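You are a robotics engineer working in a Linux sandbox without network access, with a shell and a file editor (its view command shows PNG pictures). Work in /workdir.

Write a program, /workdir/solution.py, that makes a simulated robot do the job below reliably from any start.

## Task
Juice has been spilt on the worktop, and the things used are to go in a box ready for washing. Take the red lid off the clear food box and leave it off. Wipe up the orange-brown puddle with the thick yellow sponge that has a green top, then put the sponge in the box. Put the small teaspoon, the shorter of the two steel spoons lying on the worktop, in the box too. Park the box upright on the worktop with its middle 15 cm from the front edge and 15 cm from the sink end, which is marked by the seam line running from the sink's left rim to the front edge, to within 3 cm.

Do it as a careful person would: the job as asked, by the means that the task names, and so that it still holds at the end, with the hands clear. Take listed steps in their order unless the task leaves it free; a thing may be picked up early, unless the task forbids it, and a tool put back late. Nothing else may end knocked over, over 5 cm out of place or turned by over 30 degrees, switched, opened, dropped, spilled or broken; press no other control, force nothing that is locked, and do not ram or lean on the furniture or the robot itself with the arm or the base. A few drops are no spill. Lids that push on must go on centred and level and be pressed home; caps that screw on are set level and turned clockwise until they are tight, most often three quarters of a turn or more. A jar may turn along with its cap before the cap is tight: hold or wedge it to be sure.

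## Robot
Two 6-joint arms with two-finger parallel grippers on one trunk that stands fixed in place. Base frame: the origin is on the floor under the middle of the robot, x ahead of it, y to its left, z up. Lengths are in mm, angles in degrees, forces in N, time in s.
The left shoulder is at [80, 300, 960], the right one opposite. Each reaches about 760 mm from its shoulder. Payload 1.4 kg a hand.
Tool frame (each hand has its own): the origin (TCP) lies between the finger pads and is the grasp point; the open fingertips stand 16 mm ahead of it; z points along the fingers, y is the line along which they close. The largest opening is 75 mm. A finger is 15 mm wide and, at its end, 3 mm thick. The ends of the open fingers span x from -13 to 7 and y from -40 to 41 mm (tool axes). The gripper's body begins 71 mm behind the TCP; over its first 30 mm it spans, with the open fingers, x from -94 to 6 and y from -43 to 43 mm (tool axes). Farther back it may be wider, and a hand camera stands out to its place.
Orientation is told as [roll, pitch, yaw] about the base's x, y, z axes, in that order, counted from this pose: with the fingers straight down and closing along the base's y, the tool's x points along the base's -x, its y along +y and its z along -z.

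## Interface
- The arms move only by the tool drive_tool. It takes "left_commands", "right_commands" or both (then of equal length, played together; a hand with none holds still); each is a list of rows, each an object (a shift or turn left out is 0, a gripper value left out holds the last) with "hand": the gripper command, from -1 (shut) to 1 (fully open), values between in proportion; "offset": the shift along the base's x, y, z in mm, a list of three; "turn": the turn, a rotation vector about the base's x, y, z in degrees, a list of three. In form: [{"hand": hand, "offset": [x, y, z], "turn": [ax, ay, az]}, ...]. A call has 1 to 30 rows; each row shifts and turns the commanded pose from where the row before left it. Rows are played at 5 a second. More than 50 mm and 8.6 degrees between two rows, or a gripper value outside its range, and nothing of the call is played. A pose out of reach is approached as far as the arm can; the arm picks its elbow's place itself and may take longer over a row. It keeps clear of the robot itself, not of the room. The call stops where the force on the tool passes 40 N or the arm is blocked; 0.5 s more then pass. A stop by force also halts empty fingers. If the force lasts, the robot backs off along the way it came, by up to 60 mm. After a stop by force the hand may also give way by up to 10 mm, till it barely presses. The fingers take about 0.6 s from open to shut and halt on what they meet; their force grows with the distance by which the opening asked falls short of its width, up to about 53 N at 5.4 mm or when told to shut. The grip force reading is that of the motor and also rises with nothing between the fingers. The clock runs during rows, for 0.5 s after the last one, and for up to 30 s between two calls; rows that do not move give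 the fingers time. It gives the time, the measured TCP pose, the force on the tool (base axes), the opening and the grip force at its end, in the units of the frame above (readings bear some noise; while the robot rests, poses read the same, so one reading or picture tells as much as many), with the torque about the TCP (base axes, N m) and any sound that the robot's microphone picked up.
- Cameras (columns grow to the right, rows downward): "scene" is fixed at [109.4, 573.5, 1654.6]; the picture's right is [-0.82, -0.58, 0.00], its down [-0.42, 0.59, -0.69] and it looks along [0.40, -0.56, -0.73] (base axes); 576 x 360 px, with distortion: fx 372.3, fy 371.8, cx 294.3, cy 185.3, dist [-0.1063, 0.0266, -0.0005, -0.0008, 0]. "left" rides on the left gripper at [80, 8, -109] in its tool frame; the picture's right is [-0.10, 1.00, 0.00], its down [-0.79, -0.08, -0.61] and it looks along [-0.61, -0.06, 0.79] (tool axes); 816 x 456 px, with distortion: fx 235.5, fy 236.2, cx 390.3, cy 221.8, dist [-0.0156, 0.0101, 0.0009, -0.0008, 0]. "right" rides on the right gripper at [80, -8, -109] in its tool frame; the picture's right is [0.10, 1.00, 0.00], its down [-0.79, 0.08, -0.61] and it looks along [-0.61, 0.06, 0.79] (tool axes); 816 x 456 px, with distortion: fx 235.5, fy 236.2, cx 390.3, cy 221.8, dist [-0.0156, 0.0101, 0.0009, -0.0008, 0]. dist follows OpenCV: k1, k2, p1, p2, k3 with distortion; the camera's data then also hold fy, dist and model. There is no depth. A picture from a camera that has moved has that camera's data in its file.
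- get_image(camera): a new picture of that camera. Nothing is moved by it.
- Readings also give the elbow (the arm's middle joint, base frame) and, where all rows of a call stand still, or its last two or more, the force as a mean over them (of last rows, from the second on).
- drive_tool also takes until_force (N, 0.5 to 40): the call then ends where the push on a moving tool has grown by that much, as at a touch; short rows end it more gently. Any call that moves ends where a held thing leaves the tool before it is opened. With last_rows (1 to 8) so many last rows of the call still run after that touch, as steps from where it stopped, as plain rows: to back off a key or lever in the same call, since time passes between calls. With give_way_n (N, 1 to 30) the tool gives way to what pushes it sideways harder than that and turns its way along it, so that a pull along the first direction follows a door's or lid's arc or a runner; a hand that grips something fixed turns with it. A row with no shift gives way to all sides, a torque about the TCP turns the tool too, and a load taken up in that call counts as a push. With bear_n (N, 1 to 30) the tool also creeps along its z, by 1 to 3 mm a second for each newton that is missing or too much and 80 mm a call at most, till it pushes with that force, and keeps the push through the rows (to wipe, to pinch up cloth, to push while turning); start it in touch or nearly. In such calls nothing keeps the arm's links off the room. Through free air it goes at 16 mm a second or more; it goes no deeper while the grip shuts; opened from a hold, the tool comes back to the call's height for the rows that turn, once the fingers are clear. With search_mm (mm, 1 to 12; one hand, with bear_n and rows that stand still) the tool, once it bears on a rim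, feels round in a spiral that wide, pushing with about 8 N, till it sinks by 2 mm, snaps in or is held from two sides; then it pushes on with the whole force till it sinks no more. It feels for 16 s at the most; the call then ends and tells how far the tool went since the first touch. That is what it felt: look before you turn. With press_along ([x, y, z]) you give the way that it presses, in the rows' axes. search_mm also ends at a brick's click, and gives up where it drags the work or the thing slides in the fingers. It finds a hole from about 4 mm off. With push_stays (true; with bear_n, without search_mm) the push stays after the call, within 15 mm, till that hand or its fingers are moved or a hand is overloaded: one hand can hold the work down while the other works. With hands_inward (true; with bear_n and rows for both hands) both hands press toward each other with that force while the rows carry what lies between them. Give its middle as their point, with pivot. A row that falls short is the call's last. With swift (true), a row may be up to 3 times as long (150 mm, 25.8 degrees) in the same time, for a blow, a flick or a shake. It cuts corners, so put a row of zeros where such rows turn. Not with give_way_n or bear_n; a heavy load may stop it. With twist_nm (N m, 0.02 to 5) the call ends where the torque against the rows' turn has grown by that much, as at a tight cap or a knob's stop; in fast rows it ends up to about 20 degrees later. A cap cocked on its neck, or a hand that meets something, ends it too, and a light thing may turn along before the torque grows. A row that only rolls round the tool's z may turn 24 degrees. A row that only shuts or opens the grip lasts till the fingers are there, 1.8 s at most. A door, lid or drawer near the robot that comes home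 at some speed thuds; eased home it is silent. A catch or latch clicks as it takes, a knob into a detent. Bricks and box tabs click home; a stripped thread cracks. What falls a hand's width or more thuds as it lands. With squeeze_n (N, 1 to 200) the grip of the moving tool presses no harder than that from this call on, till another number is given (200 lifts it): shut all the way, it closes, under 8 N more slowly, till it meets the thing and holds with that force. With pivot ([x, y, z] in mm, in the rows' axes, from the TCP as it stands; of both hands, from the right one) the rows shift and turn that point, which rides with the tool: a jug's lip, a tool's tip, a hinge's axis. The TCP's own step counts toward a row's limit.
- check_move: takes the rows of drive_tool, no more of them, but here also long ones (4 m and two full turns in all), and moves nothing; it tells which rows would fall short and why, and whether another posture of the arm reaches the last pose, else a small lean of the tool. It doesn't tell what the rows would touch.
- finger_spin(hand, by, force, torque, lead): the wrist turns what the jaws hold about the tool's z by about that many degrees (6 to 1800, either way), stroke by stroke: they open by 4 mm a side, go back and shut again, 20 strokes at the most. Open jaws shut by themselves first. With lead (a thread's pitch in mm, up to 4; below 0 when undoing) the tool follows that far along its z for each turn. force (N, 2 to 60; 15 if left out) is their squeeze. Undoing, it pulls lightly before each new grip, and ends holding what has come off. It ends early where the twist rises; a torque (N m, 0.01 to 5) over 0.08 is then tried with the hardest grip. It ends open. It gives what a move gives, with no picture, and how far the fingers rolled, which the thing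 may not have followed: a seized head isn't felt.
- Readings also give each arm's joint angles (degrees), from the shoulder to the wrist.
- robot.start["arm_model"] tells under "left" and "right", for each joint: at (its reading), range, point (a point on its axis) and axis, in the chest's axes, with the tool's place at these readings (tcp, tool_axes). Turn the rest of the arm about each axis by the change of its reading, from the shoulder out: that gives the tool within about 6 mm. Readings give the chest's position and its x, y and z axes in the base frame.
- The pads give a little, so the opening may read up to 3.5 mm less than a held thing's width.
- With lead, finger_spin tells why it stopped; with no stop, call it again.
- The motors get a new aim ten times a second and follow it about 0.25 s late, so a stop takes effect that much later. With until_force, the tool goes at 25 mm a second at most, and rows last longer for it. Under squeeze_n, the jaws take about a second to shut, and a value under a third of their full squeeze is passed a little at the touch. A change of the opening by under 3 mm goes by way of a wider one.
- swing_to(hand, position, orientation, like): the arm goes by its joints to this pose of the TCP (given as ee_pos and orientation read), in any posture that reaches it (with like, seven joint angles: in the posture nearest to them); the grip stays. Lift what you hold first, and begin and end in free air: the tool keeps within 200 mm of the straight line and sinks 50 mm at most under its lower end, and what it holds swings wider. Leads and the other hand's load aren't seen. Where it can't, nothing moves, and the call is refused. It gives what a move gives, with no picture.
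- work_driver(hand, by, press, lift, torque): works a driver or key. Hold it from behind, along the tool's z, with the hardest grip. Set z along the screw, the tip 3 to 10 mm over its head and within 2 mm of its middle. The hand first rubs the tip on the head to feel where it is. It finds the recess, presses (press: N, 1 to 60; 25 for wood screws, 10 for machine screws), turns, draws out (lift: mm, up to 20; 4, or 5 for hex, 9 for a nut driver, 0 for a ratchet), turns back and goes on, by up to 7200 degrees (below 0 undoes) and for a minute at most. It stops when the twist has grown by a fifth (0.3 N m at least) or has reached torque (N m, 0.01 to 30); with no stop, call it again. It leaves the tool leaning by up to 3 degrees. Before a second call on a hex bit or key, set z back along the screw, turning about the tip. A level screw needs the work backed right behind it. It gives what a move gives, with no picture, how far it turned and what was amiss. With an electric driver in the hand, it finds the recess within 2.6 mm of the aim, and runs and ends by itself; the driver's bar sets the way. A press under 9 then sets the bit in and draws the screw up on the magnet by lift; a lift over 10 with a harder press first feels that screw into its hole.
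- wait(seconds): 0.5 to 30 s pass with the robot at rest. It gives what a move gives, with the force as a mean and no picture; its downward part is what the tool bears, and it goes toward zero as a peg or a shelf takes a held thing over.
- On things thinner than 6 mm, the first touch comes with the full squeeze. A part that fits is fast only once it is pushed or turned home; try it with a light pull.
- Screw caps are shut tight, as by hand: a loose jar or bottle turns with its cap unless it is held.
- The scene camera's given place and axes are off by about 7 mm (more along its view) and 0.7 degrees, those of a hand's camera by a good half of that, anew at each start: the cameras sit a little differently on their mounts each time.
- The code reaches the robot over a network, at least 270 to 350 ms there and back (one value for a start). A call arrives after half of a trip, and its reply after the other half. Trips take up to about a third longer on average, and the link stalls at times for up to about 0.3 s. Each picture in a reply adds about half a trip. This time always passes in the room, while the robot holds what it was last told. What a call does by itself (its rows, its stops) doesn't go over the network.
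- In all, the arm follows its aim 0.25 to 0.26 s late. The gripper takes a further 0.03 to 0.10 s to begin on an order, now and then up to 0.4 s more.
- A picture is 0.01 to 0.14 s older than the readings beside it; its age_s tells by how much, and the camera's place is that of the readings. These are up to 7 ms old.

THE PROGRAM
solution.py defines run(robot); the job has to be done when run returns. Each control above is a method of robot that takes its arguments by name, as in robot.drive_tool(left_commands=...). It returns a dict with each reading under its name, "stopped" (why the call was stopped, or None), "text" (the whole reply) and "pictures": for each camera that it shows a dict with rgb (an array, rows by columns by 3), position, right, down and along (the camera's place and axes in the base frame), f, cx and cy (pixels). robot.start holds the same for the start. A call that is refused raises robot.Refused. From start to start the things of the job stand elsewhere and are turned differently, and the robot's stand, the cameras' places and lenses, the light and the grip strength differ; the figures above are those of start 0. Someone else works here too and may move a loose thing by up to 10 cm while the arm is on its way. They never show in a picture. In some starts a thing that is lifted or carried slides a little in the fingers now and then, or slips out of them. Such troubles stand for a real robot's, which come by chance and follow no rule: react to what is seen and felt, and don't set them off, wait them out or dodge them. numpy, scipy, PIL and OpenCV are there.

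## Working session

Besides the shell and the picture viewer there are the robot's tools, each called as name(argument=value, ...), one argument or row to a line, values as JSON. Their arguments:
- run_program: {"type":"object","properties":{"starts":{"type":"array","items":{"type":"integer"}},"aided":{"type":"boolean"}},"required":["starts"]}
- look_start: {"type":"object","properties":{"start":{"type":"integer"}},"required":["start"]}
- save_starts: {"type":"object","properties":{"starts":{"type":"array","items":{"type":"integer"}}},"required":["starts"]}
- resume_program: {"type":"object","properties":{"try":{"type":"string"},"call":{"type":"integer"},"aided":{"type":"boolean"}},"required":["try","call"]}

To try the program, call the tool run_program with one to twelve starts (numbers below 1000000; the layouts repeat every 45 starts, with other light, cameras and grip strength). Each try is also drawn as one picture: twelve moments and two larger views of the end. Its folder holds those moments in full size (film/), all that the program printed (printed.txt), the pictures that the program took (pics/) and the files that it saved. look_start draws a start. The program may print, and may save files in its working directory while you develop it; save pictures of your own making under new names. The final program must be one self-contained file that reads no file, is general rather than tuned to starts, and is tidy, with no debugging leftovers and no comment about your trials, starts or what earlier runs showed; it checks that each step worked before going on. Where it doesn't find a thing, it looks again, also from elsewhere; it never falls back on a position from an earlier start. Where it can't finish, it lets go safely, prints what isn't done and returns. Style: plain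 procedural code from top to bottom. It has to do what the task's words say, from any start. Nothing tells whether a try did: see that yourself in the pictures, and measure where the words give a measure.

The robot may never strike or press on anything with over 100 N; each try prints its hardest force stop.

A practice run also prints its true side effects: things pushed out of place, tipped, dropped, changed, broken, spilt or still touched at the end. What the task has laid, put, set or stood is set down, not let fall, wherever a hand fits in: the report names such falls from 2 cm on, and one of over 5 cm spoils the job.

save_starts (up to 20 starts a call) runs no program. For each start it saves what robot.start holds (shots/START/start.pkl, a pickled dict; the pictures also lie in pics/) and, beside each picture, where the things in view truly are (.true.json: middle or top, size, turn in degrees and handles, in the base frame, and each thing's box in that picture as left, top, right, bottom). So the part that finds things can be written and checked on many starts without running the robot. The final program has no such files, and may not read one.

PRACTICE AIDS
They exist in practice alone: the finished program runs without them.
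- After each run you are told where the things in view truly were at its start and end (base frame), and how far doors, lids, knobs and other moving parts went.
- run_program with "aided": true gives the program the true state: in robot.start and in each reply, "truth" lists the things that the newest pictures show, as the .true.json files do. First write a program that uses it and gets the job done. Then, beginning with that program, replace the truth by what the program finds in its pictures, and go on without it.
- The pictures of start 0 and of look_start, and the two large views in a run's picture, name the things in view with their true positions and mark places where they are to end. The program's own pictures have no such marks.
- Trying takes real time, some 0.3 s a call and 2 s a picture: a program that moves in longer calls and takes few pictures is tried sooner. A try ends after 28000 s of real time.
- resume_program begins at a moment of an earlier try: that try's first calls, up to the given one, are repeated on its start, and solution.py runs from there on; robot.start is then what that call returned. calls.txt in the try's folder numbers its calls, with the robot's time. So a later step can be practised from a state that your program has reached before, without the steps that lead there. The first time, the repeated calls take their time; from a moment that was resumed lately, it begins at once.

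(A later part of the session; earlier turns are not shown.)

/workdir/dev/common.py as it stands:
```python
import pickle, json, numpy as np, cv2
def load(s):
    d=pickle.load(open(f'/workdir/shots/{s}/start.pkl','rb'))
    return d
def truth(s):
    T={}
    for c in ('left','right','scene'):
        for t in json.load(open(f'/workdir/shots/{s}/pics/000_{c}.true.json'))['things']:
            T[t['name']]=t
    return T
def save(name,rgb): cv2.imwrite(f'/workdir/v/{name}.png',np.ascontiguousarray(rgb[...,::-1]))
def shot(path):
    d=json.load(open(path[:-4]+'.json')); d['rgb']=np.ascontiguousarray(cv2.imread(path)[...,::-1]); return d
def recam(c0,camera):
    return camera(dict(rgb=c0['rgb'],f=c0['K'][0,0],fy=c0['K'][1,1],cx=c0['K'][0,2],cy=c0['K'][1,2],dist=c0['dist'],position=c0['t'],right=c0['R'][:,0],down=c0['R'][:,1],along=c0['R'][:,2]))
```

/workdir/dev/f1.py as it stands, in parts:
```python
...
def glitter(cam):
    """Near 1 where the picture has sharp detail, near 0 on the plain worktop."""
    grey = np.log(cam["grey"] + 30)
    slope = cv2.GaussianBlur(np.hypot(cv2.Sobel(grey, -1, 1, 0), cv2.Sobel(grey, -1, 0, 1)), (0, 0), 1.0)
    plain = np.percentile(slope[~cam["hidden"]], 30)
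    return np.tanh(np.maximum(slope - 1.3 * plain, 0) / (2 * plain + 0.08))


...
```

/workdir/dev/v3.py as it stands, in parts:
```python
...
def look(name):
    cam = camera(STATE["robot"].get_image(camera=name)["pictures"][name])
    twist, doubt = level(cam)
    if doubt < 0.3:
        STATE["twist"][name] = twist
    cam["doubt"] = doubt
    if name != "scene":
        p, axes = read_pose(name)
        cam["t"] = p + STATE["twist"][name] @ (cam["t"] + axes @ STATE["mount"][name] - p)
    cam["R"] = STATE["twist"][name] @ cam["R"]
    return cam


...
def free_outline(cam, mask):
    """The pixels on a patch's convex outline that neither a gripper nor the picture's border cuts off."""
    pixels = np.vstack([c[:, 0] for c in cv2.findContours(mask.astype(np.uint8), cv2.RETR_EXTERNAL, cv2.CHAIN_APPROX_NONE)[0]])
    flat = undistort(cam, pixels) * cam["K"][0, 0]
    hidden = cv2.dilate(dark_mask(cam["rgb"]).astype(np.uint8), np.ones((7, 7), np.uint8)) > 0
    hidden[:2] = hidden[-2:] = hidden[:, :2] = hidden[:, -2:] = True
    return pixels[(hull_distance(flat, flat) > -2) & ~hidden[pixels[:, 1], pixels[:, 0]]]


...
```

View /workdir/v/a.png

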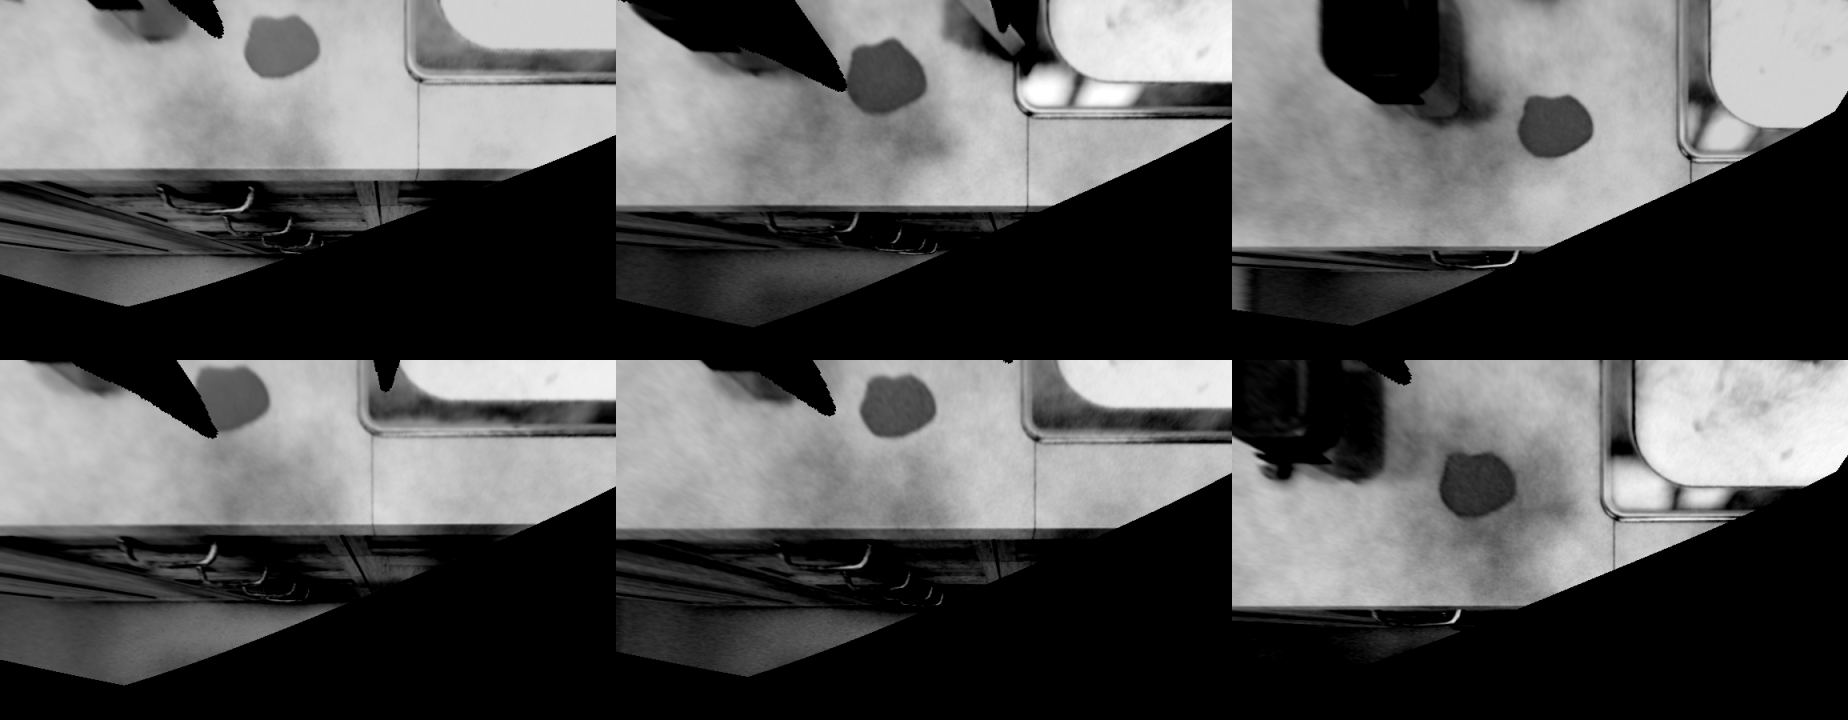

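```bash
mkdir -p /workdir/src; cd /workdir/src; cat > a_arm.py <<'E'
"""Open the food box, wipe up the juice, put the sponge and the teaspoon in the box and park it.

The arms are soft and their readings are a little off, so each hand is guided by its own camera.
A thing's place is a pair (middle, axes); its x axis runs along its long side.
"""
import re

import cv2
import numpy as np
from scipy.ndimage import map_coordinates
from scipy.optimize import least_squares
from scipy.spatial.transform import Rotation

TOP = 900.0
CLEAR = TOP + 130
UP = np.array([0.0, 0.0, 1.0])
STATE = {"aim": {}, "mount": {}, "twist": {}, "held": {}, "sounds": []}


# ---------------------------------------------------------------- geometry

def turn(axis, degrees):
    return Rotation.from_rotvec(np.asarray(axis, float) * degrees, degrees=True).as_matrix()


def heading(degrees):
    return np.array([np.cos(np.radians(degrees)), np.sin(np.radians(degrees)), 0.0])


def yaw_of(axes):
    return np.degrees(np.arctan2(axes[1, 0], axes[0, 0]))


def slant(axes):
    return np.degrees(np.arccos(min(abs(axes[2, 2]), 1.0)))


def half_turn(degrees):
    """The same line's angle between -90 and 90 degrees."""
    return (degrees + 90) % 180 - 90


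def apart(a, b):
    return np.hypot(*(np.asarray(a)[:2] - np.asarray(b)[:2]))


def holding(place, hold, offset=(0, 0, 0)):
    """The hand's pose for a hold that is given in a thing's own axes."""
    return place[0] + place[1] @ np.add(hold[0], offset), place[1] @ hold[1]


# ---------------------------------------------------------------- the arms

DOWN_POSE = np.diag([-1.0, 1.0, -1.0])
BASE = {"left": np.array([60.0, 300.0, 960.0]), "right": np.array([60.0, -300.0, 960.0])}
WRIST = np.array([-44.0, 0.0, -166.5])
SHOULDER, UPPER_ARM, FOREARM, WRIST_LINK, ELBOW_BEND = 20.0, 264.0, 252.2, 74.0, 13.8
LOWEST, HIGHEST = np.array([-140, -80, 21, -86, -85, -116]), np.array([140, 116, 172, 86, 85, 116])
STICTION = np.array([0.18, 0.62, 0.5, 0.3, 0.37, 0.32])
STIFFNESS = np.array([80.0, 80.0, 80.0, 11.0, 11.0, 11.0])


def hand_axes(azimuth, tilt, roll=0.0):
    """Fingers tilted from straight down toward the azimuth; with no roll the camera is underneath."""
    return turn(UP, azimuth) @ turn([0, 1, 0], -tilt) @ DOWN_POSE @ turn(UP, roll)


def bearing(side, p):
    x, y = np.asarray(p)[:2] - BASE[side][:2]
    return np.degrees(np.arctan2(y, x))


def inverse(side, p, axes):
    wrist = np.asarray(p) + axes @ WRIST - BASE[side]
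    azimuth = np.degrees(np.arctan2(wrist[1], wrist[0]))
    out, along = heading(azimuth), axes[:, 2]
    yaw = np.degrees(np.arcsin(np.clip(along @ np.cross(UP, out), -1, 1)))
    pitch = np.arctan2(along @ out, along[2]) % (2 * np.pi)
    r = wrist @ out - SHOULDER - WRIST_LINK * np.sin(pitch)
    h = wrist[2] - WRIST_LINK * np.cos(pitch)
    bend = np.arccos(np.clip((r * r + h * h - UPPER_ARM ** 2 - FOREARM ** 2) / (2 * UPPER_ARM * FOREARM), -1, 1))
    lift = np.degrees(np.arctan2(r, h) - np.arctan2(FOREARM * np.sin(bend), UPPER_ARM + FOREARM * np.cos(bend)))
    elbow = np.degrees(bend) + ELBOW_BEND
    x0 = out * np.cos(pitch) - UP * np.sin(pitch)
    roll = np.degrees(np.arctan2(axes[:, 0] @ np.cross(along, x0), axes[:, 0] @ x0))
    return np.array([azimuth, lift, elbow, np.degrees(pitch) - lift - elbow, yaw, roll])


def forward(side, q):
    out = heading(q[0])
    lift, fore, pitch, yaw, roll = np.radians([q[1], q[1] + q[2] - ELBOW_BEND, q[1] + q[2] + q[3], q[4], q[5]])
    links, angles = np.array([UPPER_ARM, FOREARM, WRIST_LINK]), np.array([lift, fore, pitch])
    wrist = BASE[side] + out * (SHOULDER + links @ np.sin(angles)) + UP * (links @ np.cos(angles))
    along = np.cos(yaw) * (out * np.sin(pitch) + UP * np.cos(pitch)) + np.cross(UP, out) * np.sin(yaw)
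    x0 = out * np.cos(pitch) - UP * np.sin(pitch)
    x = x0 * np.cos(roll) + np.cross(along, x0) * np.sin(roll)
    axes = np.column_stack([x, np.cross(along, x), along])
    return wrist - axes @ WRIST, axes


def read_pose(side):
    axes = Rotation.from_euler("xyz", STATE["reply"][side + "_orientation"], degrees=True).as_matrix() @ DOWN_POSE
    return np.array(STATE["reply"][side + "_ee_pos"], float), axes


def pose(side):
    """The hand's pose, with the twist that its camera has shown between reading and room."""
    p, axes = read_pose(side)
    return p, STATE["twist"][side] @ axes


def solve(side, p, axes):
    return inverse(side, p, STATE["twist"][side].T @ axes)


def reachable(side, p, axes, bend=14):
    q = solve(side, p, axes)
    return np.all(q > LOWEST + [2, 2, bend, 2, 2, 2]) and np.all(q < HIGHEST - 2)


def joints(side):
    return inverse(side, *read_pose(side))


def opening(side):
    return STATE["reply"][side + "_opening"]


def play(rows, **options):
    """Play rows of one hand or of both; a stop leaves the motors aiming at where the arms stand."""
    for first in range(0, max(map(len, rows.values())), 30):
        commands = {side + "_commands": rows[side][first:first + 30] for side in rows}
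        reply = STATE["reply"] = STATE["robot"].drive_tool(**commands, **options)
        STATE["sounds"] += re.findall(r"\w+", " ".join(re.findall(r"^heard(.*)", reply["text"], re.M)))
        if reply["stopped"]:
            STATE["aim"].update({side: joints(side) for side in BASE})
            return False
    return True


def rows_between(side, start, end, count):
    poses = [forward(side, q) for q in np.linspace(start, end, count + 1)]
    return [{"offset": (p1 - p0).tolist(), "turn": Rotation.from_matrix(r1 @ r0.T).as_rotvec(degrees=True).tolist()}
            for (p0, r0), (p1, r1) in zip(poses, poses[1:])]


def steer(paths, step, width=None):
    """Take the motors' aim of each hand through its list of joint angles, by about step mm a row."""
    rows = {side: [] for side in paths}
    for targets in zip(*paths.values()):
        legs = {side: (STATE["aim"][side], np.clip(q, LOWEST, HIGHEST)) for side, q in zip(paths, targets)}
        pace = max(max(np.linalg.norm(row["offset"]) / step, np.linalg.norm(row["turn"]) / min(7.5, step / 2))
                   for side in legs for row in rows_between(side, *legs[side], 12))
        for side in legs:
            rows[side] += rows_between(side, *legs[side], int(12 * pace) + 1)
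            STATE["aim"][side] = legs[side][1]
    if width is not None:
        for side in rows:
            rows[side][0]["hand"] = width / 37.5 - 1
    return play(rows)


def loaded(side, q, force):
    """The aim at which the soft arm, standing at q, pushes with this force."""
    levers = np.array([forward(side, q + d)[0] - forward(side, q)[0] for d in 0.01 * np.eye(6)]) / np.radians(10)
    return q + np.degrees(levers @ np.asarray(force, float) / STIFFNESS)


def aims(side, poses, force=(0, 0, 0)):
    """Joint aims that lead through the poses, each beyond its pose by the friction of the joints."""
    last, targets = joints(side), []
    lead = np.clip(STATE["aim"][side] - loaded(side, last, force), -STICTION, STICTION)
    for p, axes in poses:
        goal = solve(side, p, axes)
        lead = np.where(np.abs(goal - last) > 0.08, np.sign(goal - last) * STICTION, lead)
        targets.append(loaded(side, goal, force) + lead)
        last = goal
    return targets


def trace(side, poses, step=14.0, force=(0, 0, 0), width=None):
    return steer({side: aims(side, poses, force)}, step, width)


def push(side, q, force):
    return steer({side: [loaded(side, q, force)]}, 15.0)


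def move(side, p, axes, step=35.0, tries=1, width=None):
    """Go to a pose in free air, and learn from where the arm comes to rest."""
    for attempt in range(tries):
        if attempt and np.linalg.norm(pose(side)[0] - p) < 1.5:
            break
        if not trace(side, [(p, axes)], step, width=width):
            return False
        STATE["aim"][side] = joints(side) + np.clip(STATE["aim"][side] - joints(side), -1.1 * STICTION, 1.1 * STICTION)
    return True


def travel(side, p, axes, width=None, height=CLEAR):
    """Go to a pose by way of a height at which the hand clears what stands on the worktop."""
    here, hand = pose(side)
    if here[2] < height - 15 and not move(side, np.r_[here[:2], height], hand):
        return False
    if p[2] < height - 15 and not trace(side, [(np.r_[p[:2], height], axes)], 45.0, width=width):
        return False
    return move(side, p, axes, 45.0, width=width)


def rest(side):
    azimuth = 8 if side == "left" else -8
    travel(side, BASE[side] + 350 * heading(azimuth) + 130 * UP, hand_axes(azimuth, 28))


def grip(side, width, squeeze=200):
    for attempt in range(3):
        if play({side: [{"hand": width / 37.5 - 1}, {}]}, squeeze_n=squeeze):
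            break
    return opening(side)
E
cat > b_pic.py <<'E'


# ---------------------------------------------------------------- pictures

FINGERTIPS = np.array([[7, -39.2, 15], [7, 39.2, 15.0]])
LENS = np.array([80.0, 0.0, -109.0])


def morph(mask, operation, size):
    return cv2.morphologyEx(mask.astype(np.uint8), operation, cv2.getStructuringElement(cv2.MORPH_ELLIPSE, (size, size))) > 0


def patches(mask, least):
    count, labels, stats, _ = cv2.connectedComponentsWithStats(mask.astype(np.uint8))
    return [labels == i for i in 1 + np.argsort(-stats[1:, 4]) if stats[i, 4] >= least]


def union(masks, like):
    return np.any([np.zeros(like.shape, bool), *masks], axis=0)


def middle_pixel(mask):
    return np.argwhere(mask).mean(0)[::-1]


def camera(picture):
    """A camera's data with its picture's brightness and tints, counted from the room's pale surfaces."""
    rgb = cv2.GaussianBlur(picture["rgb"].astype(np.float32), (0, 0), 0.6)
    low, high = np.percentile(rgb[..., 1], [50, 90])
    rgb *= 200 / np.median(rgb[(rgb[..., 1] >= low) & (rgb[..., 1] <= high)], axis=0)
    r, g, b = cv2.split(np.log(rgb + 10))
    dark = morph((rgb.max(2) < 105) & (np.abs(r - g) < 0.22) & (np.abs(g - b + 0.1) < 0.3), cv2.MORPH_OPEN, 3)
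    arms = union([patch for patch in patches(dark, 600) if patch[[0, -1]].any() or patch[:, [0, -1]].any()], dark)
    u, _, v = np.linalg.svd(np.array([picture["right"], picture["down"], picture["along"]], float).T)
    return {"grey": rgb.mean(2), "bright": rgb.max(2), "red": r - g, "yellow": g - b,
            "hidden": morph(morph(arms, cv2.MORPH_CLOSE, 7), cv2.MORPH_DILATE, 5),
            "R": u @ v, "t": np.array(picture["position"], float), "dist": np.array(picture.get("dist", np.zeros(5)), float),
            "K": np.array([[picture["f"], 0, picture["cx"]], [0, picture.get("fy", picture["f"]), picture["cy"]], [0, 0, 1.0]])}


def undistort(cam, pixels):
    return cv2.undistortPoints(np.asarray(pixels, float).reshape(-1, 1, 2), cam["K"], cam["dist"]).reshape(-1, 2)


def rays(cam, pixels):
    flat = undistort(cam, pixels)
    d = np.c_[flat, np.ones(len(flat))] @ cam["R"].T
    return d / np.linalg.norm(d, axis=1)[:, None]


def on_plane(cam, pixel, z):
    d = rays(cam, pixel)[0]
    return cam["t"] + d * (z - cam["t"][2]) / min(d[2], -1e-3)


def project(cam, points):
    q = (np.asarray(points, float).reshape(-1, 3) - cam["t"]) @ cam["R"]
    x, y = np.clip(q[:, :2] / np.maximum(q[:, 2:], 1e-3), -2.5, 2.5).T
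    r = x * x + y * y
    k1, k2, p1, p2, k3 = cam["dist"]
    g = 1 + r * (k1 + r * (k2 + r * k3))
    flat = np.c_[x * g + 2 * p1 * x * y + p2 * (r + 2 * x * x), y * g + p1 * (r + 2 * y * y) + 2 * p2 * x * y]
    return flat * np.diag(cam["K"])[:2] + cam["K"][:2, 2]


def sample(cam, field, points):
    """The picture's values at a table of points in space; not a number where they can't be seen."""
    pixels = project(cam, points).astype(np.float32).reshape(len(points), -1, 2)
    return cv2.remap(np.where(cam["hidden"], np.nan, field).astype(np.float32), pixels, None, cv2.INTER_LINEAR, borderValue=np.nan)


def overhead(xs, ys, z=TOP):
    return np.stack(np.meshgrid(xs, ys, [z], indexing="ij"), -1)[:, :, 0]


def around(centre, reach, step, z=TOP):
    steps = np.arange(-reach, reach + 1, step)
    return overhead(centre[0] + steps, centre[1] + steps, z)


def silhouette(cam, points):
    mask = np.zeros(cam["grey"].shape, np.uint8)
    cv2.fillConvexPoly(mask, cv2.convexHull(project(cam, points).round().astype(np.int32)), 1)
    return mask > 0


def glitter(cam):
    """Near 1 where the picture has sharp detail, near 0 on the plain worktop."""
    grey = np.log(cam["grey"] + 30)
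    slope = cv2.GaussianBlur(np.hypot(cv2.Sobel(grey, -1, 1, 0), cv2.Sobel(grey, -1, 0, 1)), (0, 0), 1.0)
    plain = np.percentile(slope[~cam["hidden"]], 30)
    return np.tanh(np.maximum(slope - 1.3 * plain, 0) / (2 * plain + 0.08))


def coloured(cam):
    return morph((np.abs(cam["yellow"]) > 0.2) | (np.abs(cam["red"]) > 0.13), cv2.MORPH_DILATE, 5)


def find_fingertips(cam, p, axes):
    """The pixels of the two open fingertips, by matching their outline."""
    grey = np.log(cam["bright"] + 15)
    shape = np.array([(-31, 35), (-21, 25), (-13, 15), (-8.7, 10), (-3.6, 3), (-2, 0.6), (0, 0), (2, 0.6), (3.3, 3),
                      (4.2, 6), (4.7, 10), (5, 15), (4.8, 25), (4.7, 35)])
    edge = np.vstack([np.linspace(a, b, 3, endpoint=False) for a, b in zip(shape, shape[1:])])
    tips = project(cam, p + FINGERTIPS @ axes.T)
    lean = 0.45 * np.arcsin((tips[1, 1] - tips[0, 1]) / np.linalg.norm(tips[1] - tips[0]))
    for k, sign in enumerate((1, -1)):
        outline = (edge * [sign, 1]) @ np.array([[np.cos(lean), np.sin(lean)], [-np.sin(lean), np.cos(lean)]])
        tangent = np.gradient(outline, axis=0)
        normal = 1.3 * sign * np.c_[tangent[:, 1], -tangent[:, 0]] / np.linalg.norm(tangent, axis=1)[:, None]
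        for span, step in ((16, 1), (1, 0.2)):
            d = np.arange(-span, span + 0.01, step)
            places = np.stack(np.meshgrid(d, d), -1).reshape(-1, 1, 2) + tips[k]
            outside, inside = (map_coordinates(grey, (places + outline + n).T[::-1], order=1) for n in (normal, -normal))
            tips[k] = places[np.minimum(outside - inside, 1.0).mean(0).argmax(), 0]
    return tips


def mount_error(cam, p, axes):
    """The shift of a hand's camera, in the tool's axes, that puts the fingertips where they are seen."""
    across = [np.eye(3) - np.outer(d, d) for d in rays(cam, find_fingertips(cam, p, axes))]
    known = np.concatenate([a @ tip for a, tip in zip(across, p + FINGERTIPS @ axes.T - cam["t"])] + [np.zeros(3)])
    return axes.T @ np.linalg.lstsq(np.vstack(across + [0.05 * np.eye(3)]), known, rcond=None)[0]


def level(cam):
    """The small turn that lays the picture's straight lines along the room's axes, and its doubt in degrees."""
    grey = cv2.createCLAHE(2.5, (8, 5)).apply(np.clip(cv2.GaussianBlur(cam["grey"], (0, 0), 0.5), 0, 255).astype(np.uint8))
    lines = cv2.createLineSegmentDetector().detect(grey)[0]
    lines = np.zeros((0, 4)) if lines is None else lines.reshape(-1, 4)
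    length = np.linalg.norm(lines[:, :2] - lines[:, 2:], axis=1)
    middle = np.clip(((lines[:, :2] + lines[:, 2:]) / 2).astype(int), 0, np.array(grey.shape[::-1]) - 1)
    keep = (length > 16) & ~morph(cam["hidden"], cv2.MORPH_DILATE, 5)[middle[:, 1], middle[:, 0]]
    if keep.sum() < 5:
        return np.eye(3), np.inf
    a, b, length = rays(cam, lines[keep, :2]), rays(cam, lines[keep, 2:]), length[keep]
    normals, middles = (v / np.linalg.norm(v, axis=1)[:, None] for v in (np.cross(a, b), a + b))
    twist, noise, index = np.eye(3), np.hypot(0.004, 0.35 / length), np.arange(len(length))
    for wide in (0.09, 0.07, 0.05, 0.035, 0.025, 0.015, 0.01, 0.005, 0.003, 0, 0):
        n = normals @ twist.T
        lever = np.sqrt(1.02 - (middles @ twist.T) ** 2)
        axis = np.abs(n / lever).argmin(1)
        error = (n / lever)[index, axis]
        slope = np.cross(n, np.eye(3)[axis]) / lever[index, axis][:, None]
        weight = (length / 30 if wide > 0.02 else 1) / ((1 + (error / np.hypot(wide, 2 * noise)) ** 2) * np.hypot(noise, wide / 3)) ** 2
        stiffness = slope.T @ (weight[:, None] * slope) + np.eye(3) / 0.05 ** 2
        pull = slope.T @ (weight * error) + Rotation.from_matrix(twist).as_rotvec() / 0.05 ** 2
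        twist = Rotation.from_rotvec(-np.linalg.solve(stiffness, pull)).as_matrix() @ twist
    return twist, np.degrees(np.linalg.eigvalsh(stiffness).min() ** -0.5)


def look(name):
    cam = camera(STATE["robot"].get_image(camera=name)["pictures"][name])
    twist, doubt = level(cam)
    if doubt < 0.3:
        STATE["twist"][name] = twist
    if name != "scene":
        p, axes = read_pose(name)
        cam["t"] = p + STATE["twist"][name] @ (cam["t"] + axes @ STATE["mount"][name] - p)
    cam["R"] = STATE["twist"][name] @ cam["R"]
    return cam


def peer(side, spot, height=210, swing=0, width=75):
    """Look at a spot of the worktop from above, so that it shows below the fingertips."""
    azimuth = bearing(side, spot) + swing
    for tilt in range(15, 70, 5):
        axes, sight = hand_axes(azimuth, tilt), hand_axes(azimuth, tilt + 14)[:, 2]
        p = np.r_[spot[:2], TOP] + sight * height / sight[2] - axes @ LENS
        p[2] = max(p[2], CLEAR)
        if reachable(side, p, axes, 30):
            break
    travel(side, p, axes, width)
    return look(side)


# ---------------------------------------------------------------- fitting shapes

def ring(length, width, radius, z):
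    angle = np.radians(np.linspace(0, 90, 6) + 90 * np.arange(4)[:, None]).ravel()
    corners = np.repeat([(1, 1), (-1, 1), (-1, -1), (1, -1)], 6, axis=0) * [length / 2 - radius, width / 2 - radius]
    return np.c_[corners + radius * np.c_[np.cos(angle), np.sin(angle)], np.full(24, z)]


def rim(*size):
    """Closely spaced points round a ring, with their outward normals."""
    points = ring(*size)
    points = np.vstack([np.linspace(a, b, 1 + int(apart(a, b) / 9), endpoint=False) for a, b in zip(points, np.roll(points, -1, 0))])
    normals = np.cross(np.roll(points, -1, 0) - np.roll(points, 1, 0), UP)
    return points, normals / np.linalg.norm(normals, axis=1)[:, None]


def hull_distance(corners, points):
    hull = corners[cv2.convexHull(corners.astype(np.float32), returnPoints=False)[:, 0]]
    edge = np.roll(hull, -1, 0) - hull
    normal = np.c_[edge[:, 1], -edge[:, 0]] / np.maximum(np.linalg.norm(edge, axis=1), 1e-9)[:, None]
    return (points @ normal.T - (hull * normal).sum(1)).max(1)


def free_outline(cam, mask):
    """The pixels on a patch's convex outline that neither a gripper nor the picture's border cuts off."""
    pixels = np.vstack([c[:, 0] for c in cv2.findContours(mask.astype(np.uint8), cv2.RETR_EXTERNAL, cv2.CHAIN_APPROX_NONE)[0]])
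    flat = undistort(cam, pixels) * cam["K"][0, 0]
    hidden = morph(cam["hidden"], cv2.MORPH_DILATE, 3)
    hidden[:2] = hidden[-2:] = hidden[:, :2] = hidden[:, -2:] = True
    return pixels[(hull_distance(flat, flat) > -2) & ~hidden[pixels[:, 1], pixels[:, 0]]]


def fit_shape(cam, parts, shape, place, give):
    """Shift and turn a convex shape onto the patches near it; give is the spread allowed, in mm and degrees."""
    centre, axes = place
    near = morph(silhouette(cam, 1.35 * shape @ axes.T + centre), cv2.MORPH_DILATE, 11)
    own = union([patch for patch in parts if near[patch].mean() > 0.4], near)
    outline = free_outline(cam, own) if own.any() else []
    if len(outline) < 20:
        return 0.0, place
    seen = undistort(cam, outline[::1 + len(outline) // 150])

    def misfit(v):
        corners = (shape @ (turn(v[3:], 1) @ axes).T + centre + v[:3] - cam["t"]) @ cam["R"]
        gaps = hull_distance(corners[:, :2] / np.maximum(corners[:, 2:], 5), seen)
        return np.r_[gaps * cam["K"][0, 0] + 0.7, np.tile(v / give, 20)]

    v = np.zeros(6)
    for loss, scale in (("soft_l1", 3), ("cauchy", 1)):
        found = least_squares(misfit, v, loss=loss, f_scale=scale, x_scale=[1, 1, 1, 0.5, 0.5, 0.5], max_nfev=25)
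        v = found.x
    centre, axes = centre + v[:3], turn(v[3:], 1) @ axes
    drawn = silhouette(cam, shape @ axes.T + centre) & ~cam["hidden"]
    return np.mean(np.abs(found.fun[:len(seen)]) < 1.8) * min(1.0, 1.7 * (own & drawn).sum() / (drawn.sum() + 1)), (centre, axes)


def placed(points, poses):
    c, s = np.cos(np.radians(poses[:, 3:])), np.sin(np.radians(poses[:, 3:]))
    x, y, z = points.T
    return np.stack([c * x - s * y, s * x + c * y, z + 0 * c], -1) + poses[:, None, :3]


def sweep(score, place, spans, steps):
    """The best-scoring upright place on ever finer grids of x, y, z and yaw."""
    poses, steps = np.array([[*place[0], yaw_of(place[1])]]), np.array(steps, float)
    for slack in (3.0, 2.0, 1.3, 1.0, 1.0):
        grid = np.stack(np.meshgrid(*[np.arange(-(span // step), span // step + 1) * step for span, step in zip(spans, steps)]), -1)
        poses = (poses[:, None] + grid.reshape(-1, 4)).reshape(-1, 4)
        scores = np.concatenate([score(part, slack) for part in np.array_split(poses, 1 + len(poses) // 5000)])
        poses = poses[np.argsort(-scores)[:12]]
        spans = steps = steps / 1.8
    return scores.max(), (poses[0, :3], turn(UP, poses[0, 3]))


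def best_of(fits, least):
    score, place = max(fits, key=lambda fit: fit[0], default=(0.0, None))
    return place if score > least else None
E
```

```text
(no output)
```

```bash
cd /workdir/src; cat > c_see.py <<'E'


# ---------------------------------------------------------------- finding things

LID = np.vstack([ring(171, 98, 30, -9.5), ring(171, 98, 30, 4), ring(166, 93, 27, 8.5), ring(172, 44, 1, -18), ring(172, 44, 1, 3)])
SPONGE = np.vstack([ring(90, 60, 6, -15.5), ring(90, 60, 6, 15.5)])
BOX = np.vstack([ring(162, 90, 30, 30), ring(138, 70, 18, -30)])
SPOON_ARCH = ([-70, -55, -30, 0, 15, 25, 45, 70], [2, 2, 5, 11, 12, 11, 9, 9])


def within_reach(p):
    return min(apart(p, BASE[side]) for side in BASE) < 850


def see_marks(cam):
    """Where the seam by the sink meets the worktop's front edge."""
    xs, ys = np.arange(200.0, 600), np.arange(-560.0, 260)
    grey = np.ma.masked_invalid(sample(cam, np.log(cam["grey"] + 10), overhead(xs, ys)))
    rise = (grey[4:] - grey[:-4])[:, ys > -250]
    steps = np.ma.median(rise, axis=1).filled(0) * (rise.count(1) > 200)
    first = steps.argmax()
    if steps[first] < 0.12:
        return None
    edge = first + 2 + max(i for i in range(25) if steps[first + i:][:1].sum() >= 0.3 * steps[first] and steps[first + i] == steps[first + i:][:3].max())
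    strip = grey[edge + 8:edge + 85]
    dip = np.ma.minimum(strip[:, :-8], strip[:, 8:]) - strip[:, 4:-4]
    depth = np.ma.median(dip, axis=0).filled(0) * (dip.count(0) > 35)
    seam = depth.argmax() + 4
    sink = sample(cam, glitter(cam), overhead(xs[edge] + np.arange(90.0, 135), ys[seam] + np.arange(-70.0, 0)))
    if depth.max() < 0.015 or np.nan_to_num(sink).max(0).mean() < 0.6:
        return None
    return np.array([xs[edge], ys[seam], TOP])


def see_juice(cam, centre, reach, least):
    """The points of each patch of juice round a place, largest first."""
    grid = around(centre, reach, 1.5)
    red, yellow, bright = (sample(cam, cam[name], grid) for name in ("red", "yellow", "bright"))
    juice = (yellow > 0.19) & (red > 0.4 * yellow) & (red < 1.1 * yellow) & (bright > 135) & (grid[..., 0] > STATE["corner"][0] + 10)
    return [grid[patch] for patch in patches(juice, least / 2.25)]


def see_puddle(cam):
    """The middle of the puddle and its points, if it lies wholly in view."""
    for points in see_juice(cam, STATE["corner"] + [200, 300, 0], 290, 1500)[:1]:
        grid = around(points.mean(0), 0.55 * np.ptp(points, axis=0).max(), 3)
        if np.isnan(sample(cam, cam["grey"], grid)).mean() < 0.03:
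            return points.mean(0), points
    return None


def lid_patches(cam):
    return patches((cam["red"] > 0.22) & (cam["yellow"] < 0.42 * cam["red"]) & (cam["bright"] > 60) & ~cam["hidden"], 50)


def track_lid(cam, place, give=(60, 60, 20, 0.7, 0.7, 30)):
    return best_of([fit_shape(cam, lid_patches(cam), LID, place, give)], 0.6)


def see_lid(cam):
    """The red lid: on the box, on the worktop, or on edge where the box lies on its side."""
    parts, fits = lid_patches(cam), []
    for patch in parts[:2]:
        for z, lean, count in ((59, 0, 4), (13, 0, 4), (50, 78, 8)):
            seed = on_plane(cam, middle_pixel(patch), TOP + z)
            if within_reach(seed) and not best_of(fits, 0.9):
                fits += [fit_shape(cam, parts, LID, (seed, turn(UP, 45 * k) @ turn([1, 0, 0], -lean)), (60, 60, 8, 2, 2, 30)) for k in range(count)]
    place = best_of(fits, 0.7)
    if place and slant(place[1]) < 45:
        return place[0], turn(UP, half_turn(yaw_of(place[1])) - yaw_of(place[1])) @ place[1]
    return place


def sponge_colours(cam):
    green = (cam["red"] < -0.13) & (cam["yellow"] > -0.13) & ~cam["hidden"]
    return green, (cam["yellow"] > 0.36) & (cam["red"] < 0.36 * cam["yellow"]) & ~green & ~cam["hidden"]


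def fit_sponge(cam, parts, place, give):
    """Fit the sponge's outline, and score how well its green and yellow layers match; z points to the green one."""
    score, (centre, axes) = fit_shape(cam, parts, SPONGE, place, give)
    green, yellow = sponge_colours(cam)
    fits = []
    for axes in (axes, axes * [1, -1, -1]):
        top, foam = (silhouette(cam, np.clip(SPONGE, [-45, -30, low], [45, 30, high]) @ axes.T + centre) & ~cam["hidden"]
                     for low, high in ((7, 16), (-16, 7)))
        top, foam = (top, foam & ~top) if (cam["t"] - centre) @ axes[:, 2] > 7 else (top & ~foam, foam)
        match = min((top & green).sum() / (top.sum() + 1), (foam & yellow).sum() / (foam.sum() + 1))
        fits.append((score * match ** 0.5, (centre, axes)))
    return max(fits, key=lambda fit: fit[0])


def sponge_patches(cam):
    green, yellow = sponge_colours(cam)
    return patches(morph(green | yellow, cv2.MORPH_CLOSE, 3), 40)


def track_sponge(cam, place):
    return best_of([fit_sponge(cam, sponge_patches(cam), place, (40, 40, 10, 0.7, 0.7, 30))], 0.55)


def see_sponge(cam):
    """The yellow and green sponge: lying flat, or else on a side, on an end or leaning."""
    (green, yellow), parts, fits = sponge_colours(cam), sponge_patches(cam), []
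    for patch in [patch for patch in parts if min(green[patch].mean(), yellow[patch].mean()) > 0.04][:3]:
        for z, lie, lean in ((16, np.eye(3), 0.7), (30, turn([1, 0, 0], 90), 0.7), (45, turn([0, 1, 0], 90), 0.7), (40, turn([0, 1, 0], 60), 30)):
            seed = on_plane(cam, middle_pixel(patch), TOP + z)
            if within_reach(seed) and not best_of(fits, 0.85):
                fits += [fit_sponge(cam, parts, (seed, turn(UP, yaw) @ lie), (40, 40, 8, lean, lean, 30)) for yaw in range(0, 180 if lean < 1 else 360, 45)]
    return best_of(fits, 0.6)


def fit_box(cam, place, reach, swing):
    """The clear box shows as an outline inside which the worktop looks less yellow."""
    points, normals = (np.vstack(parts) for parts in zip(rim(162, 90, 30, 27), rim(138, 70, 18, -28)))
    field = np.where(coloured(cam), np.nan, cam["yellow"])

    def score(poses, slack):
        outside, inside = (sample(cam, field, placed(points + way * slack * normals, poses)) for way in (2.2, -2.2))
        return np.nan_to_num(np.tanh((outside - inside) / 0.04)).mean(1) - ((poses[:, 2] - place[0][2]) / 70) ** 2

    return sweep(score, place, (reach, reach, 8, swing), (8, 8, 8, 6))


def track_box(cam, place):
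    return best_of([fit_box(cam, place, 24, 12)], 0.16)


def see_box(cam):
    centre, axes = STATE["box"]
    return best_of([fit_box(cam, (np.r_[centre[:2], TOP + 33], axes), 120, 48)], 0.2)


def fit_spoon(cam, place, reach, swing):
    """The teaspoon's x axis points to its bowl, and its middle is told on the surface that it lies on."""
    x, angle = np.arange(-67, 22, 4.0), np.radians(np.arange(0, 360, 24))
    handle = np.c_[x, 0 * x, np.interp(x, *SPOON_ARCH)]
    oval = np.c_[20 * np.cos(angle), 11 * np.sin(angle), 0 * angle]
    beyond = np.array([[x, y, z] for x, z in ((-76, 2), (-81, 2), (76, 9), (81, 9)) for y in (-3, 0, 3)])
    detail, scale = glitter(cam), cam["K"][0, 0] / np.linalg.norm(cam["t"] - place[0])

    def score(poses, slack):
        side = np.array([0, 7 + 2 * slack, 0])
        beside = np.vstack([handle[:-1:2] + side, handle[:-1:2] - side, oval * [1.5, 2.1, 0] + [47, 0, 4]])
        field = cv2.GaussianBlur(detail, (0, 0), slack * scale)
        parts = ((0.6, handle), (0.4, oval + [47, 0, 8]), (-0.8, beside), (-0.3, beyond))
        return (sum(weight * np.nan_to_num(sample(cam, field, placed(points, poses)), nan=0.3).mean(1) for weight, points in parts)
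                - ((poses[:, 2] - place[0][2]) / 40) ** 2)

    return sweep(score, place, (reach, reach, 5, swing), (5, 5, 5, 5))


def track_spoon(cam, place):
    return best_of([fit_spoon(cam, place, 15, 15)], 0.25)


def see_spoon(cam):
    """A slim glittering thing with one thick end, wholly in view and of the teaspoon's length."""
    grid = overhead(STATE["corner"][0] + np.arange(10, 540, 1.5), STATE["corner"][1] + np.arange(15, 850, 1.5), TOP + 6)
    field = sample(cam, glitter(cam), grid)
    unseen = morph(np.isnan(field), cv2.MORPH_DILATE, 5)
    fits = []
    for limit in (0.45, 0.7):
        for patch in patches(morph(field > limit, cv2.MORPH_CLOSE, 5), 350):
            points = grid[patch]
            along, across = np.linalg.svd(points - points.mean(0), full_matrices=False)[2][:2] @ (points - points.mean(0)).T
            along *= np.sign(-along.max() - along.min())
            tip, tail, share = points[along.argmax()], points[along.argmin()], (along - along.min()) / np.ptp(along)
            length = np.ptp(along) * (1 - 6 / max(np.linalg.norm(np.subtract(*project(cam, [tip, tail]))), 7))
            thick, thin = (np.sum(np.abs(share - part) < 0.1) * 2.25 / (0.2 * np.ptp(along)) for part in (0.83, 0.17))
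            if 115 < length < 162 and np.ptp(across) < 70 and 22 < thick < 60 and thin < 0.72 * thick and not (patch & unseen).any():
                fits.append(fit_spoon(cam, ((tip + tail) / 2 - 6 * UP, turn(UP, np.degrees(np.arctan2(*(tip - tail)[1::-1])))), 15, 15))
    return best_of(fits, 0.3)


def see_room_for_lid(cam):
    """The clearest place for the lid and the hand that lays it, well to the left of the work."""
    corner, step = STATE["corner"], 5.0
    grid = overhead(corner[0] + np.arange(-100, 400, step), corner[1] + np.arange(400, 1150, step))
    taken = ~(sample(cam, np.maximum(glitter(cam), coloured(cam)), grid) < 0.6) & (grid[..., 0] > corner[0] + 12)
    room = step * cv2.distanceTransform((~morph(taken, cv2.MORPH_OPEN, 2)).astype(np.uint8), cv2.DIST_L2, 3)
    needed = np.vstack([rim(171, 98, 30, 0)[0], rim(110, 40, 10, 0)[0], [[-55, 80, 0], [-60, 120, 0], [-95, 70, 0]]])
    poses = np.array([[corner[0] + x, corner[1] + y, TOP + 13, 15] for x in range(105, 220, 10) for y in range(560, 1000, 10)])
    cells = ((placed(needed, poses) - grid[0, 0])[..., :2] / step).T
    scores = np.minimum(map_coordinates(room, cells, order=1).min(0), 30) + 0.06 * (poses[:, 1] - corner[1] - 560)
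    places = [(p[:3], turn(UP, p[3])) for p in poses]
    return best_of([fit for fit in zip(scores, places) if reachable("left", *holding(fit[1], LID_LAY))], 20)


def find(name, side, see, spot, width=75):
    """Look for a thing at a spot, then from elsewhere and all round it, also by the other cameras."""
    views = [((0, 0), 210, 0), ((0, 0), 260, -25), ((0, 0), 260, 25), ((-110, 0), 210, 0), ((90, 0), 210, 0),
             ((0, 120), 210, 0), ((0, -120), 210, 0), ((-100, 120), 240, 0), ((-100, -120), 240, 0)]
    for number, (shift, height, swing) in enumerate(views):
        found = see(peer(side, spot[:2] + shift, height, swing, width))
        if found is not None:
            return found
        if number == 1 and name in ("lid", "sponge", "teaspoon"):
            hints = [see(look(other)) for other in ("scene", *BASE) if other != side]
            spot = next((hint[0] for hint in hints if hint), spot)
    raise RuntimeError("the " + name + " was not found")
E
cat > d_job.py <<'E'


# ---------------------------------------------------------------- handling things

def close_in(side, place, track, hold, offsets, width):
    """Bring the open hand to a hold by stages, looking at each; gives the thing's place, or None if it has gone."""
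    for number, offset in enumerate(offsets):
        p, axes = holding(place, hold, offset)
        if not (move(side, p, axes, 20, 2, width) if number else travel(side, p, axes, width)):
            return None
        seen = track(look(side), place)
        if seen is None or apart(seen[0], place[0]) > (18 if number else 45):
            return None
        place = seen
    return place


def take_hold(side, place, hold, squeeze=200, width=0):
    if move(side, *holding(place, hold), 10, 2):
        STATE["held"][side] = pose(side)[0][2]
        grip(side, width, squeeze)
    return side in STATE["held"]


def release(side, width):
    grip(side, width)
    STATE["held"].pop(side, None)


def back_off(side, shift):
    p, axes = pose(side)
    move(side, p + shift, axes, 18)


def fingertip(side, p, most):
    """The hold that sets the shut fingers' tip on a point, from a hand tilted as little as the reach allows."""
    for tilt in range(45, most + 1, 5):
        axes = hand_axes(bearing(side, p), tilt, 90 if side == "right" else -90)
        if reachable(side, p - 15 * axes[:, 2], axes):
            break
    return p - 15 * axes[:, 2], axes


def drag(side, place, track, spot, most, shift, swing):
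    """Press a fingertip lightly on a spot of a thing, and shift and turn the thing with it."""
    p, axes = fingertip(side, place[0] + place[1] @ spot, most)
    hold = place[1].T @ (p - place[0]), place[1].T @ axes
    out = place[1].T @ heading(bearing(side, p))
    place = close_in(side, place, track, hold, (place[1].T @ UP * 70 - 40 * out, place[1].T @ UP * 22), 0)
    if place:
        tip, axes = place[0] + place[1] @ spot, holding(place, hold)[1]
        stroke = [(tip + shift * s, turn(UP, swing * s) @ axes) for s in np.linspace(0, 1, 5)]
        stroke = [(p - 15 * axes[:, 2], axes) for p, axes in stroke]
        if trace(side, stroke[:1], 10, -2 * UP):
            trace(side, stroke[1:], 10, -2 * UP)
        trace(side, [(pose(side)[0] + 30 * UP, pose(side)[1])])


# ---------------------------------------------------------------- the lid

LID_PINCH = {edge: (np.array([-28.0, edge * 51, 0]), hand_axes(-edge * 37, 84, -90 * edge)) for edge in (1, -1)}
LID_SQUEEZE = {"left": (np.array([0, 63, 0.0]), hand_axes(-40, 75, -90)), "right": (np.array([0, -62, 6.0]), hand_axes(90, 50))}
LID_CARRY = (np.array([-40, 49, 4.0]), hand_axes(-37, 80, -90))
LID_LAY = (np.array([-40, 49, 18.0]), hand_axes(-37, 70, -90))
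ROLL = 76


def upright(place):
    return place[0], turn(UP, yaw_of(place[1]))


def pinch_lid(lid, edge):
    """Pinch a long edge of the shut box's lid with the left hand: edge 1 is the left one, -1 the right one."""
    p, axes = holding(lid, LID_PINCH[edge], (-35, edge * 70, 60))
    if edge < 0 and pose("left")[1][2, 0] > -0.5:
        travel("left", lid[0] + lid[1] @ [-63, -20, 125], hand_axes(yaw_of(lid[1]) + 30, 55))
    if not travel("left", p, turn(np.cross(UP, axes[:, 2]), 19) @ axes, 50):
        return None
    lid = track_lid(look("left"), lid)
    for away, rise in ((40, 8), (22, 0)):
        if lid is None or not move("left", *holding(upright(lid), LID_PINCH[edge], (-away / 2, edge * away, rise)), 30, 2):
            return None
        seen = track_lid(look("left"), upright(lid))
        lid = seen if seen and apart(seen[0], lid[0]) < 22 else None
    if lid and take_hold("left", upright(lid), LID_PINCH[edge]) and 12 < opening("left") < 21:
        return upright(lid)
    return None


def leave_lid(lid, edge):
    release("left", 50)
    back_off("left", lid[1] @ [-18, edge * 32, 4])


def rolled(lid, angle):
    """The lid's place when the box is tipped to its left over its bottom edge, which slides back half the way."""
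    axes = lid[1] @ turn([1, 0, 0], -angle)
    return lid[0] + (lid[1] - axes) @ [0, 36, -59] * [0.5, 0.5, 1], axes


def peel_lid(lid):
    """With the box tipped over, hold it down with the right hand while the left one pulls the lid's upper edge off."""
    tipped, yaw = rolled(lid, ROLL), yaw_of(lid[1])
    away, axes = heading(yaw + 90), hand_axes(yaw + 95, 48, 90)
    hold = np.array([0, -40, -38]) - 15 * tipped[1].T @ axes[:, 2], tipped[1].T @ axes
    offsets = [tipped[1].T @ (rise * UP - back * away) for back, rise in ((50, 70), (5, 35), (0, 14))]
    tipped = close_in("right", tipped, lambda cam, place: track_lid(cam, place, (30, 30, 20, 4, 4, 6)), hold, offsets, 0)
    STATE["sounds"].clear()
    if tipped:
        pressing, (p, hand) = solve("right", holding(tipped, hold)[0], axes), pose("left")
        sag = np.linalg.norm(forward("right", loaded("right", pressing, -16 * UP))[0] - forward("right", pressing)[0])
        start, pulling = joints("left"), solve("left", p, turn(heading(yaw), -8) @ hand)
        if push("right", pressing, -16 * min(1.0, 113 / sag) * UP):
            for force in (4, 7, 9, 11, 13, 15):
                if not push("left", pulling, force * away) or "pop" in STATE["sounds"]:
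                    break
        push("left", start, 0 * UP)
        push("right", pressing, 3 * UP)
    back_off("right", 60 * UP - 60 * away)
    rest("right")


def pop_lid(lid):
    """Snap the lid loose and leave it lying on the upright box; gives its place if that worked."""
    lid = pinch_lid(lid, -1)
    if lid is None:
        return None
    STATE["sounds"].clear()
    if trace("left", [holding(rolled(lid, angle), LID_PINCH[-1]) for angle in (10, 20, 30, 40, 50, 60, 68, ROLL)]):
        peel_lid(lid)
    trace("left", [holding(rolled(lid, angle), LID_PINCH[-1]) for angle in (68, 60, 50, 40, 30, 20, 9)], 12)
    leave_lid(lid, -1)
    return lid if "pop" in STATE["sounds"] and "snap" not in STATE["sounds"] else None


def shift_lid(lid):
    """A pinch would catch the box's lip, so lift the loose lid between both hands and lay it askew on the rim."""
    travel("left", lid[0] + lid[1] @ [-63, -20, 125], hand_axes(yaw_of(lid[1]) + 30, 55))
    poses = {}
    for side, sign, width in (("left", 1, 0), ("right", -1, 36)):
        lid = close_in(side, upright(lid), track_lid, LID_SQUEEZE[side], ((0, sign * 50, 50), (0, sign * 25, 5)), width)
        if lid is None:
            return None
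        move(side, *holding(upright(lid), LID_SQUEEZE[side], (0, sign * 6, 0)), 15, 2)
        poses[side] = holding(upright(lid), LID_SQUEEZE[side])
    along, across = upright(lid)[1].T[:2]
    inward = {"left": -across, "right": across}
    for force, shifts in ((5, [2 * UP]), (5, [15 * UP, 32 * UP, 32 * UP - 55 * along, 10 * UP - 55 * along]), (0, [10 * UP - 55 * along])):
        steer({side: aims(side, [(p + shift, axes) for shift in shifts], force * inward[side]) for side, (p, axes) in poses.items()}, 8)
    for side in BASE:
        back_off(side, 5 * UP - 30 * inward[side])
    back_off("right", 50 * UP - 40 * across)
    return lid[0] - 55 * along + 3 * UP, upright(lid)[1]


def lay_lid_aside(lid, room):
    """Carry the lid that lies askew to the free place, if the box stays behind."""
    peer("right", STATE["box"][0], 250)
    offsets = ((-18, 35, 0), (-9, 18, 0))
    for offset in offsets:
        move("left", *holding(upright(lid), LID_CARRY, offset), 20, 2, 56)
        lid = track_lid(look("left"), upright(lid), (20, 20, 10, 6, 6, 10))
        if lid is None:
            return
    if not take_hold("left", upright(lid), LID_CARRY, 8) or opening("left") < 8:
        return
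    p, axes = pose("left")
    move("left", p + 45 * UP, axes, 10)
    grip("left", 0)
    if track_box(look("right"), STATE["box"]) is None:
        trace("left", [(p, axes)], 10)
        leave_lid(upright(lid), 1)
        return
    end, hand = holding(room, LID_LAY)
    if not move("left", np.r_[end[:2], TOP + 125], turn(np.cross(UP, hand[:, 2]), -8) @ hand, 30) or opening("left") < 8:
        return
    for z in (TOP + 85, TOP + 60):
        move("left", np.r_[end[:2], z], hand, 12)
    grip("left", 0, 3)
    release("left", 26)
    trace("left", [(end, hand), (end + room[1] @ [-20, 25, 0], hand)], 8)


def take_lid_off(puddle):
    corner = STATE["corner"]
    room = find("room for the lid", "left", see_room_for_lid, corner + [150, 750, 0])
    bench = np.array([max(492, corner[0] + 107), puddle[1][:, 1].max() + 102, TOP + 59]), turn(UP, -32)
    spot = bench[0] + [60, 0, 0]
    for attempt in range(8):
        if "left" in STATE["held"]:
            release("left", 50)
        rest("right")
        lid = find("lid", "left", see_lid, spot)
        if lid[0][2] < TOP + 36 and slant(lid[1]) < 30:
            return
        spot = lid[0]
        if apart(lid[0], bench[0]) > 30 or abs(yaw_of(lid[1]) + 30) > 9:
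            lid = pinch_lid(upright(lid), 1)
            if lid is None:
                continue
            way = [(lid[0] + s * (bench[0] - lid[0]) * [1, 1, 0], turn(UP, (1 - s) * yaw_of(lid[1]) + s * yaw_of(bench[1]))) for s in (0.25, 0.5, 0.75, 1)]
            trace("left", [holding(place, LID_PINCH[1]) for place in way])
            lid = way[-1]
            leave_lid(lid, 1)
        spot = lid[0]
        lid = pop_lid(upright(lid))
        if lid:
            STATE["box"] = lid[0] - 29 * UP, lid[1]
            lid = shift_lid(lid)
        if lid:
            lay_lid_aside(lid, room)
            spot = pose("left")[0] + [50, -40, 0]
    raise RuntimeError("the lid did not come off")


# ---------------------------------------------------------------- the box

def find_box(side, width=75):
    centre, axes = find("box", side, see_box, STATE["box"][0], width)
    STATE["box"] = centre, turn(UP, half_turn(yaw_of(axes)))
    return STATE["box"]


def slide_box(side, box, goal):
    """Pinch the middle of a long wall and slide the box, barely lifted, to a new place."""
    for tilt in (28, 33, 38, 43):
        hold = np.array([0, 41 if side == "left" else -41, 28.0]), hand_axes(0, tilt)
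        if all(reachable(side, *holding(place, hold, (0, 0, 30))) for place in (box, goal)):
            break
    box = close_in(side, box, track_box, hold, ((-35, 0, 80), (-8, 0, 38)), 40)
    if box and take_hold(side, box, hold, 15) and opening(side) > 2.5:
        shift, swing = (goal[0] - box[0]) * [1, 1, 0], yaw_of(goal[1]) - yaw_of(box[1])
        way = [(box[0] + s * shift, turn(UP, s * swing) @ box[1]) for s in (0.25, 0.5, 0.75, 1)]
        if trace(side, [holding(place, hold, (0, 0, 2)) for place in way]):
            trace(side, [holding(way[-1], hold, (0, 0, -1))], 8)
        STATE["box"] = pose(side)[0] - pose(side)[1] @ hold[1].T @ hold[0], way[-1][1]
    release(side, 30)
    back_off(side, 45 * UP)


def put_box(side, goal, within):
    for attempt in range(5):
        box = find_box(side)
        if apart(box[0], goal[0]) < within and abs(yaw_of(box[1]) - yaw_of(goal[1])) < 12:
            return box
        slide_box(side, box, goal)
    raise RuntimeError("the box could not be moved")


def loading_place(y):
    """A place for the box by the front edge, turned so that both hands can reach along it."""
    centre = np.array([max(STATE["corner"][0] + 115, 440), y, TOP + 30])
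    return centre, turn(UP, 0.7 * bearing("right", centre) + 0.3 * bearing("left", centre))


def park_box():
    rest("left")
    for attempt in range(5):
        box = find_box("right")
        goal = STATE["corner"] + [150, 150, 30]
        if apart(box[0], goal) < 40:
            cam = peer("right", goal - [30, 70, 0], 280)
            corner, seen = see_marks(cam), track_box(cam, box)
            if corner is not None and seen:
                goal = box[0] + corner + [150, 150, 0] - seen[0]
            if apart(box[0], goal) < (10 if attempt < 3 else 20):
                return
        slide_box("right", box, (goal, turn(UP, 10)))
    raise RuntimeError("the box did not come to its place")


# ---------------------------------------------------------------- the sponge

SPONGE_TILT = 42


def aligned(side, place):
    """The same place with its x axis pointing away from the arm."""
    azimuth = bearing(side, place[0])
    return place[0], turn(UP, azimuth + half_turn(yaw_of(place[1]) - azimuth))


def has_sponge():
    return "right" in STATE["held"] and STATE["reply"]["right_gripper_force"] > 2


def topple_sponge(sponge):
    """Push a standing sponge over onto its yellow side."""
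    way = -sponge[1][:, 2] * [1, 1, 0] / np.hypot(*sponge[1][:2, 2])
    height = np.max(SPONGE @ sponge[1][2]) * UP * 0.55
    stroke = [fingertip("right", sponge[0] + height + way * d, 70) for d in (-50, 30)]
    if travel("right", *stroke[0], 0):
        trace("right", stroke[1:], 8)


def take_sponge(spot):
    for attempt in range(8):
        release("right", 75)
        sponge = find("sponge", "right", see_sponge, spot)
        spot = sponge[0]
        if slant(sponge[1]) > 25:
            topple_sponge(sponge)
            continue
        centre, axes = aligned("right", sponge)
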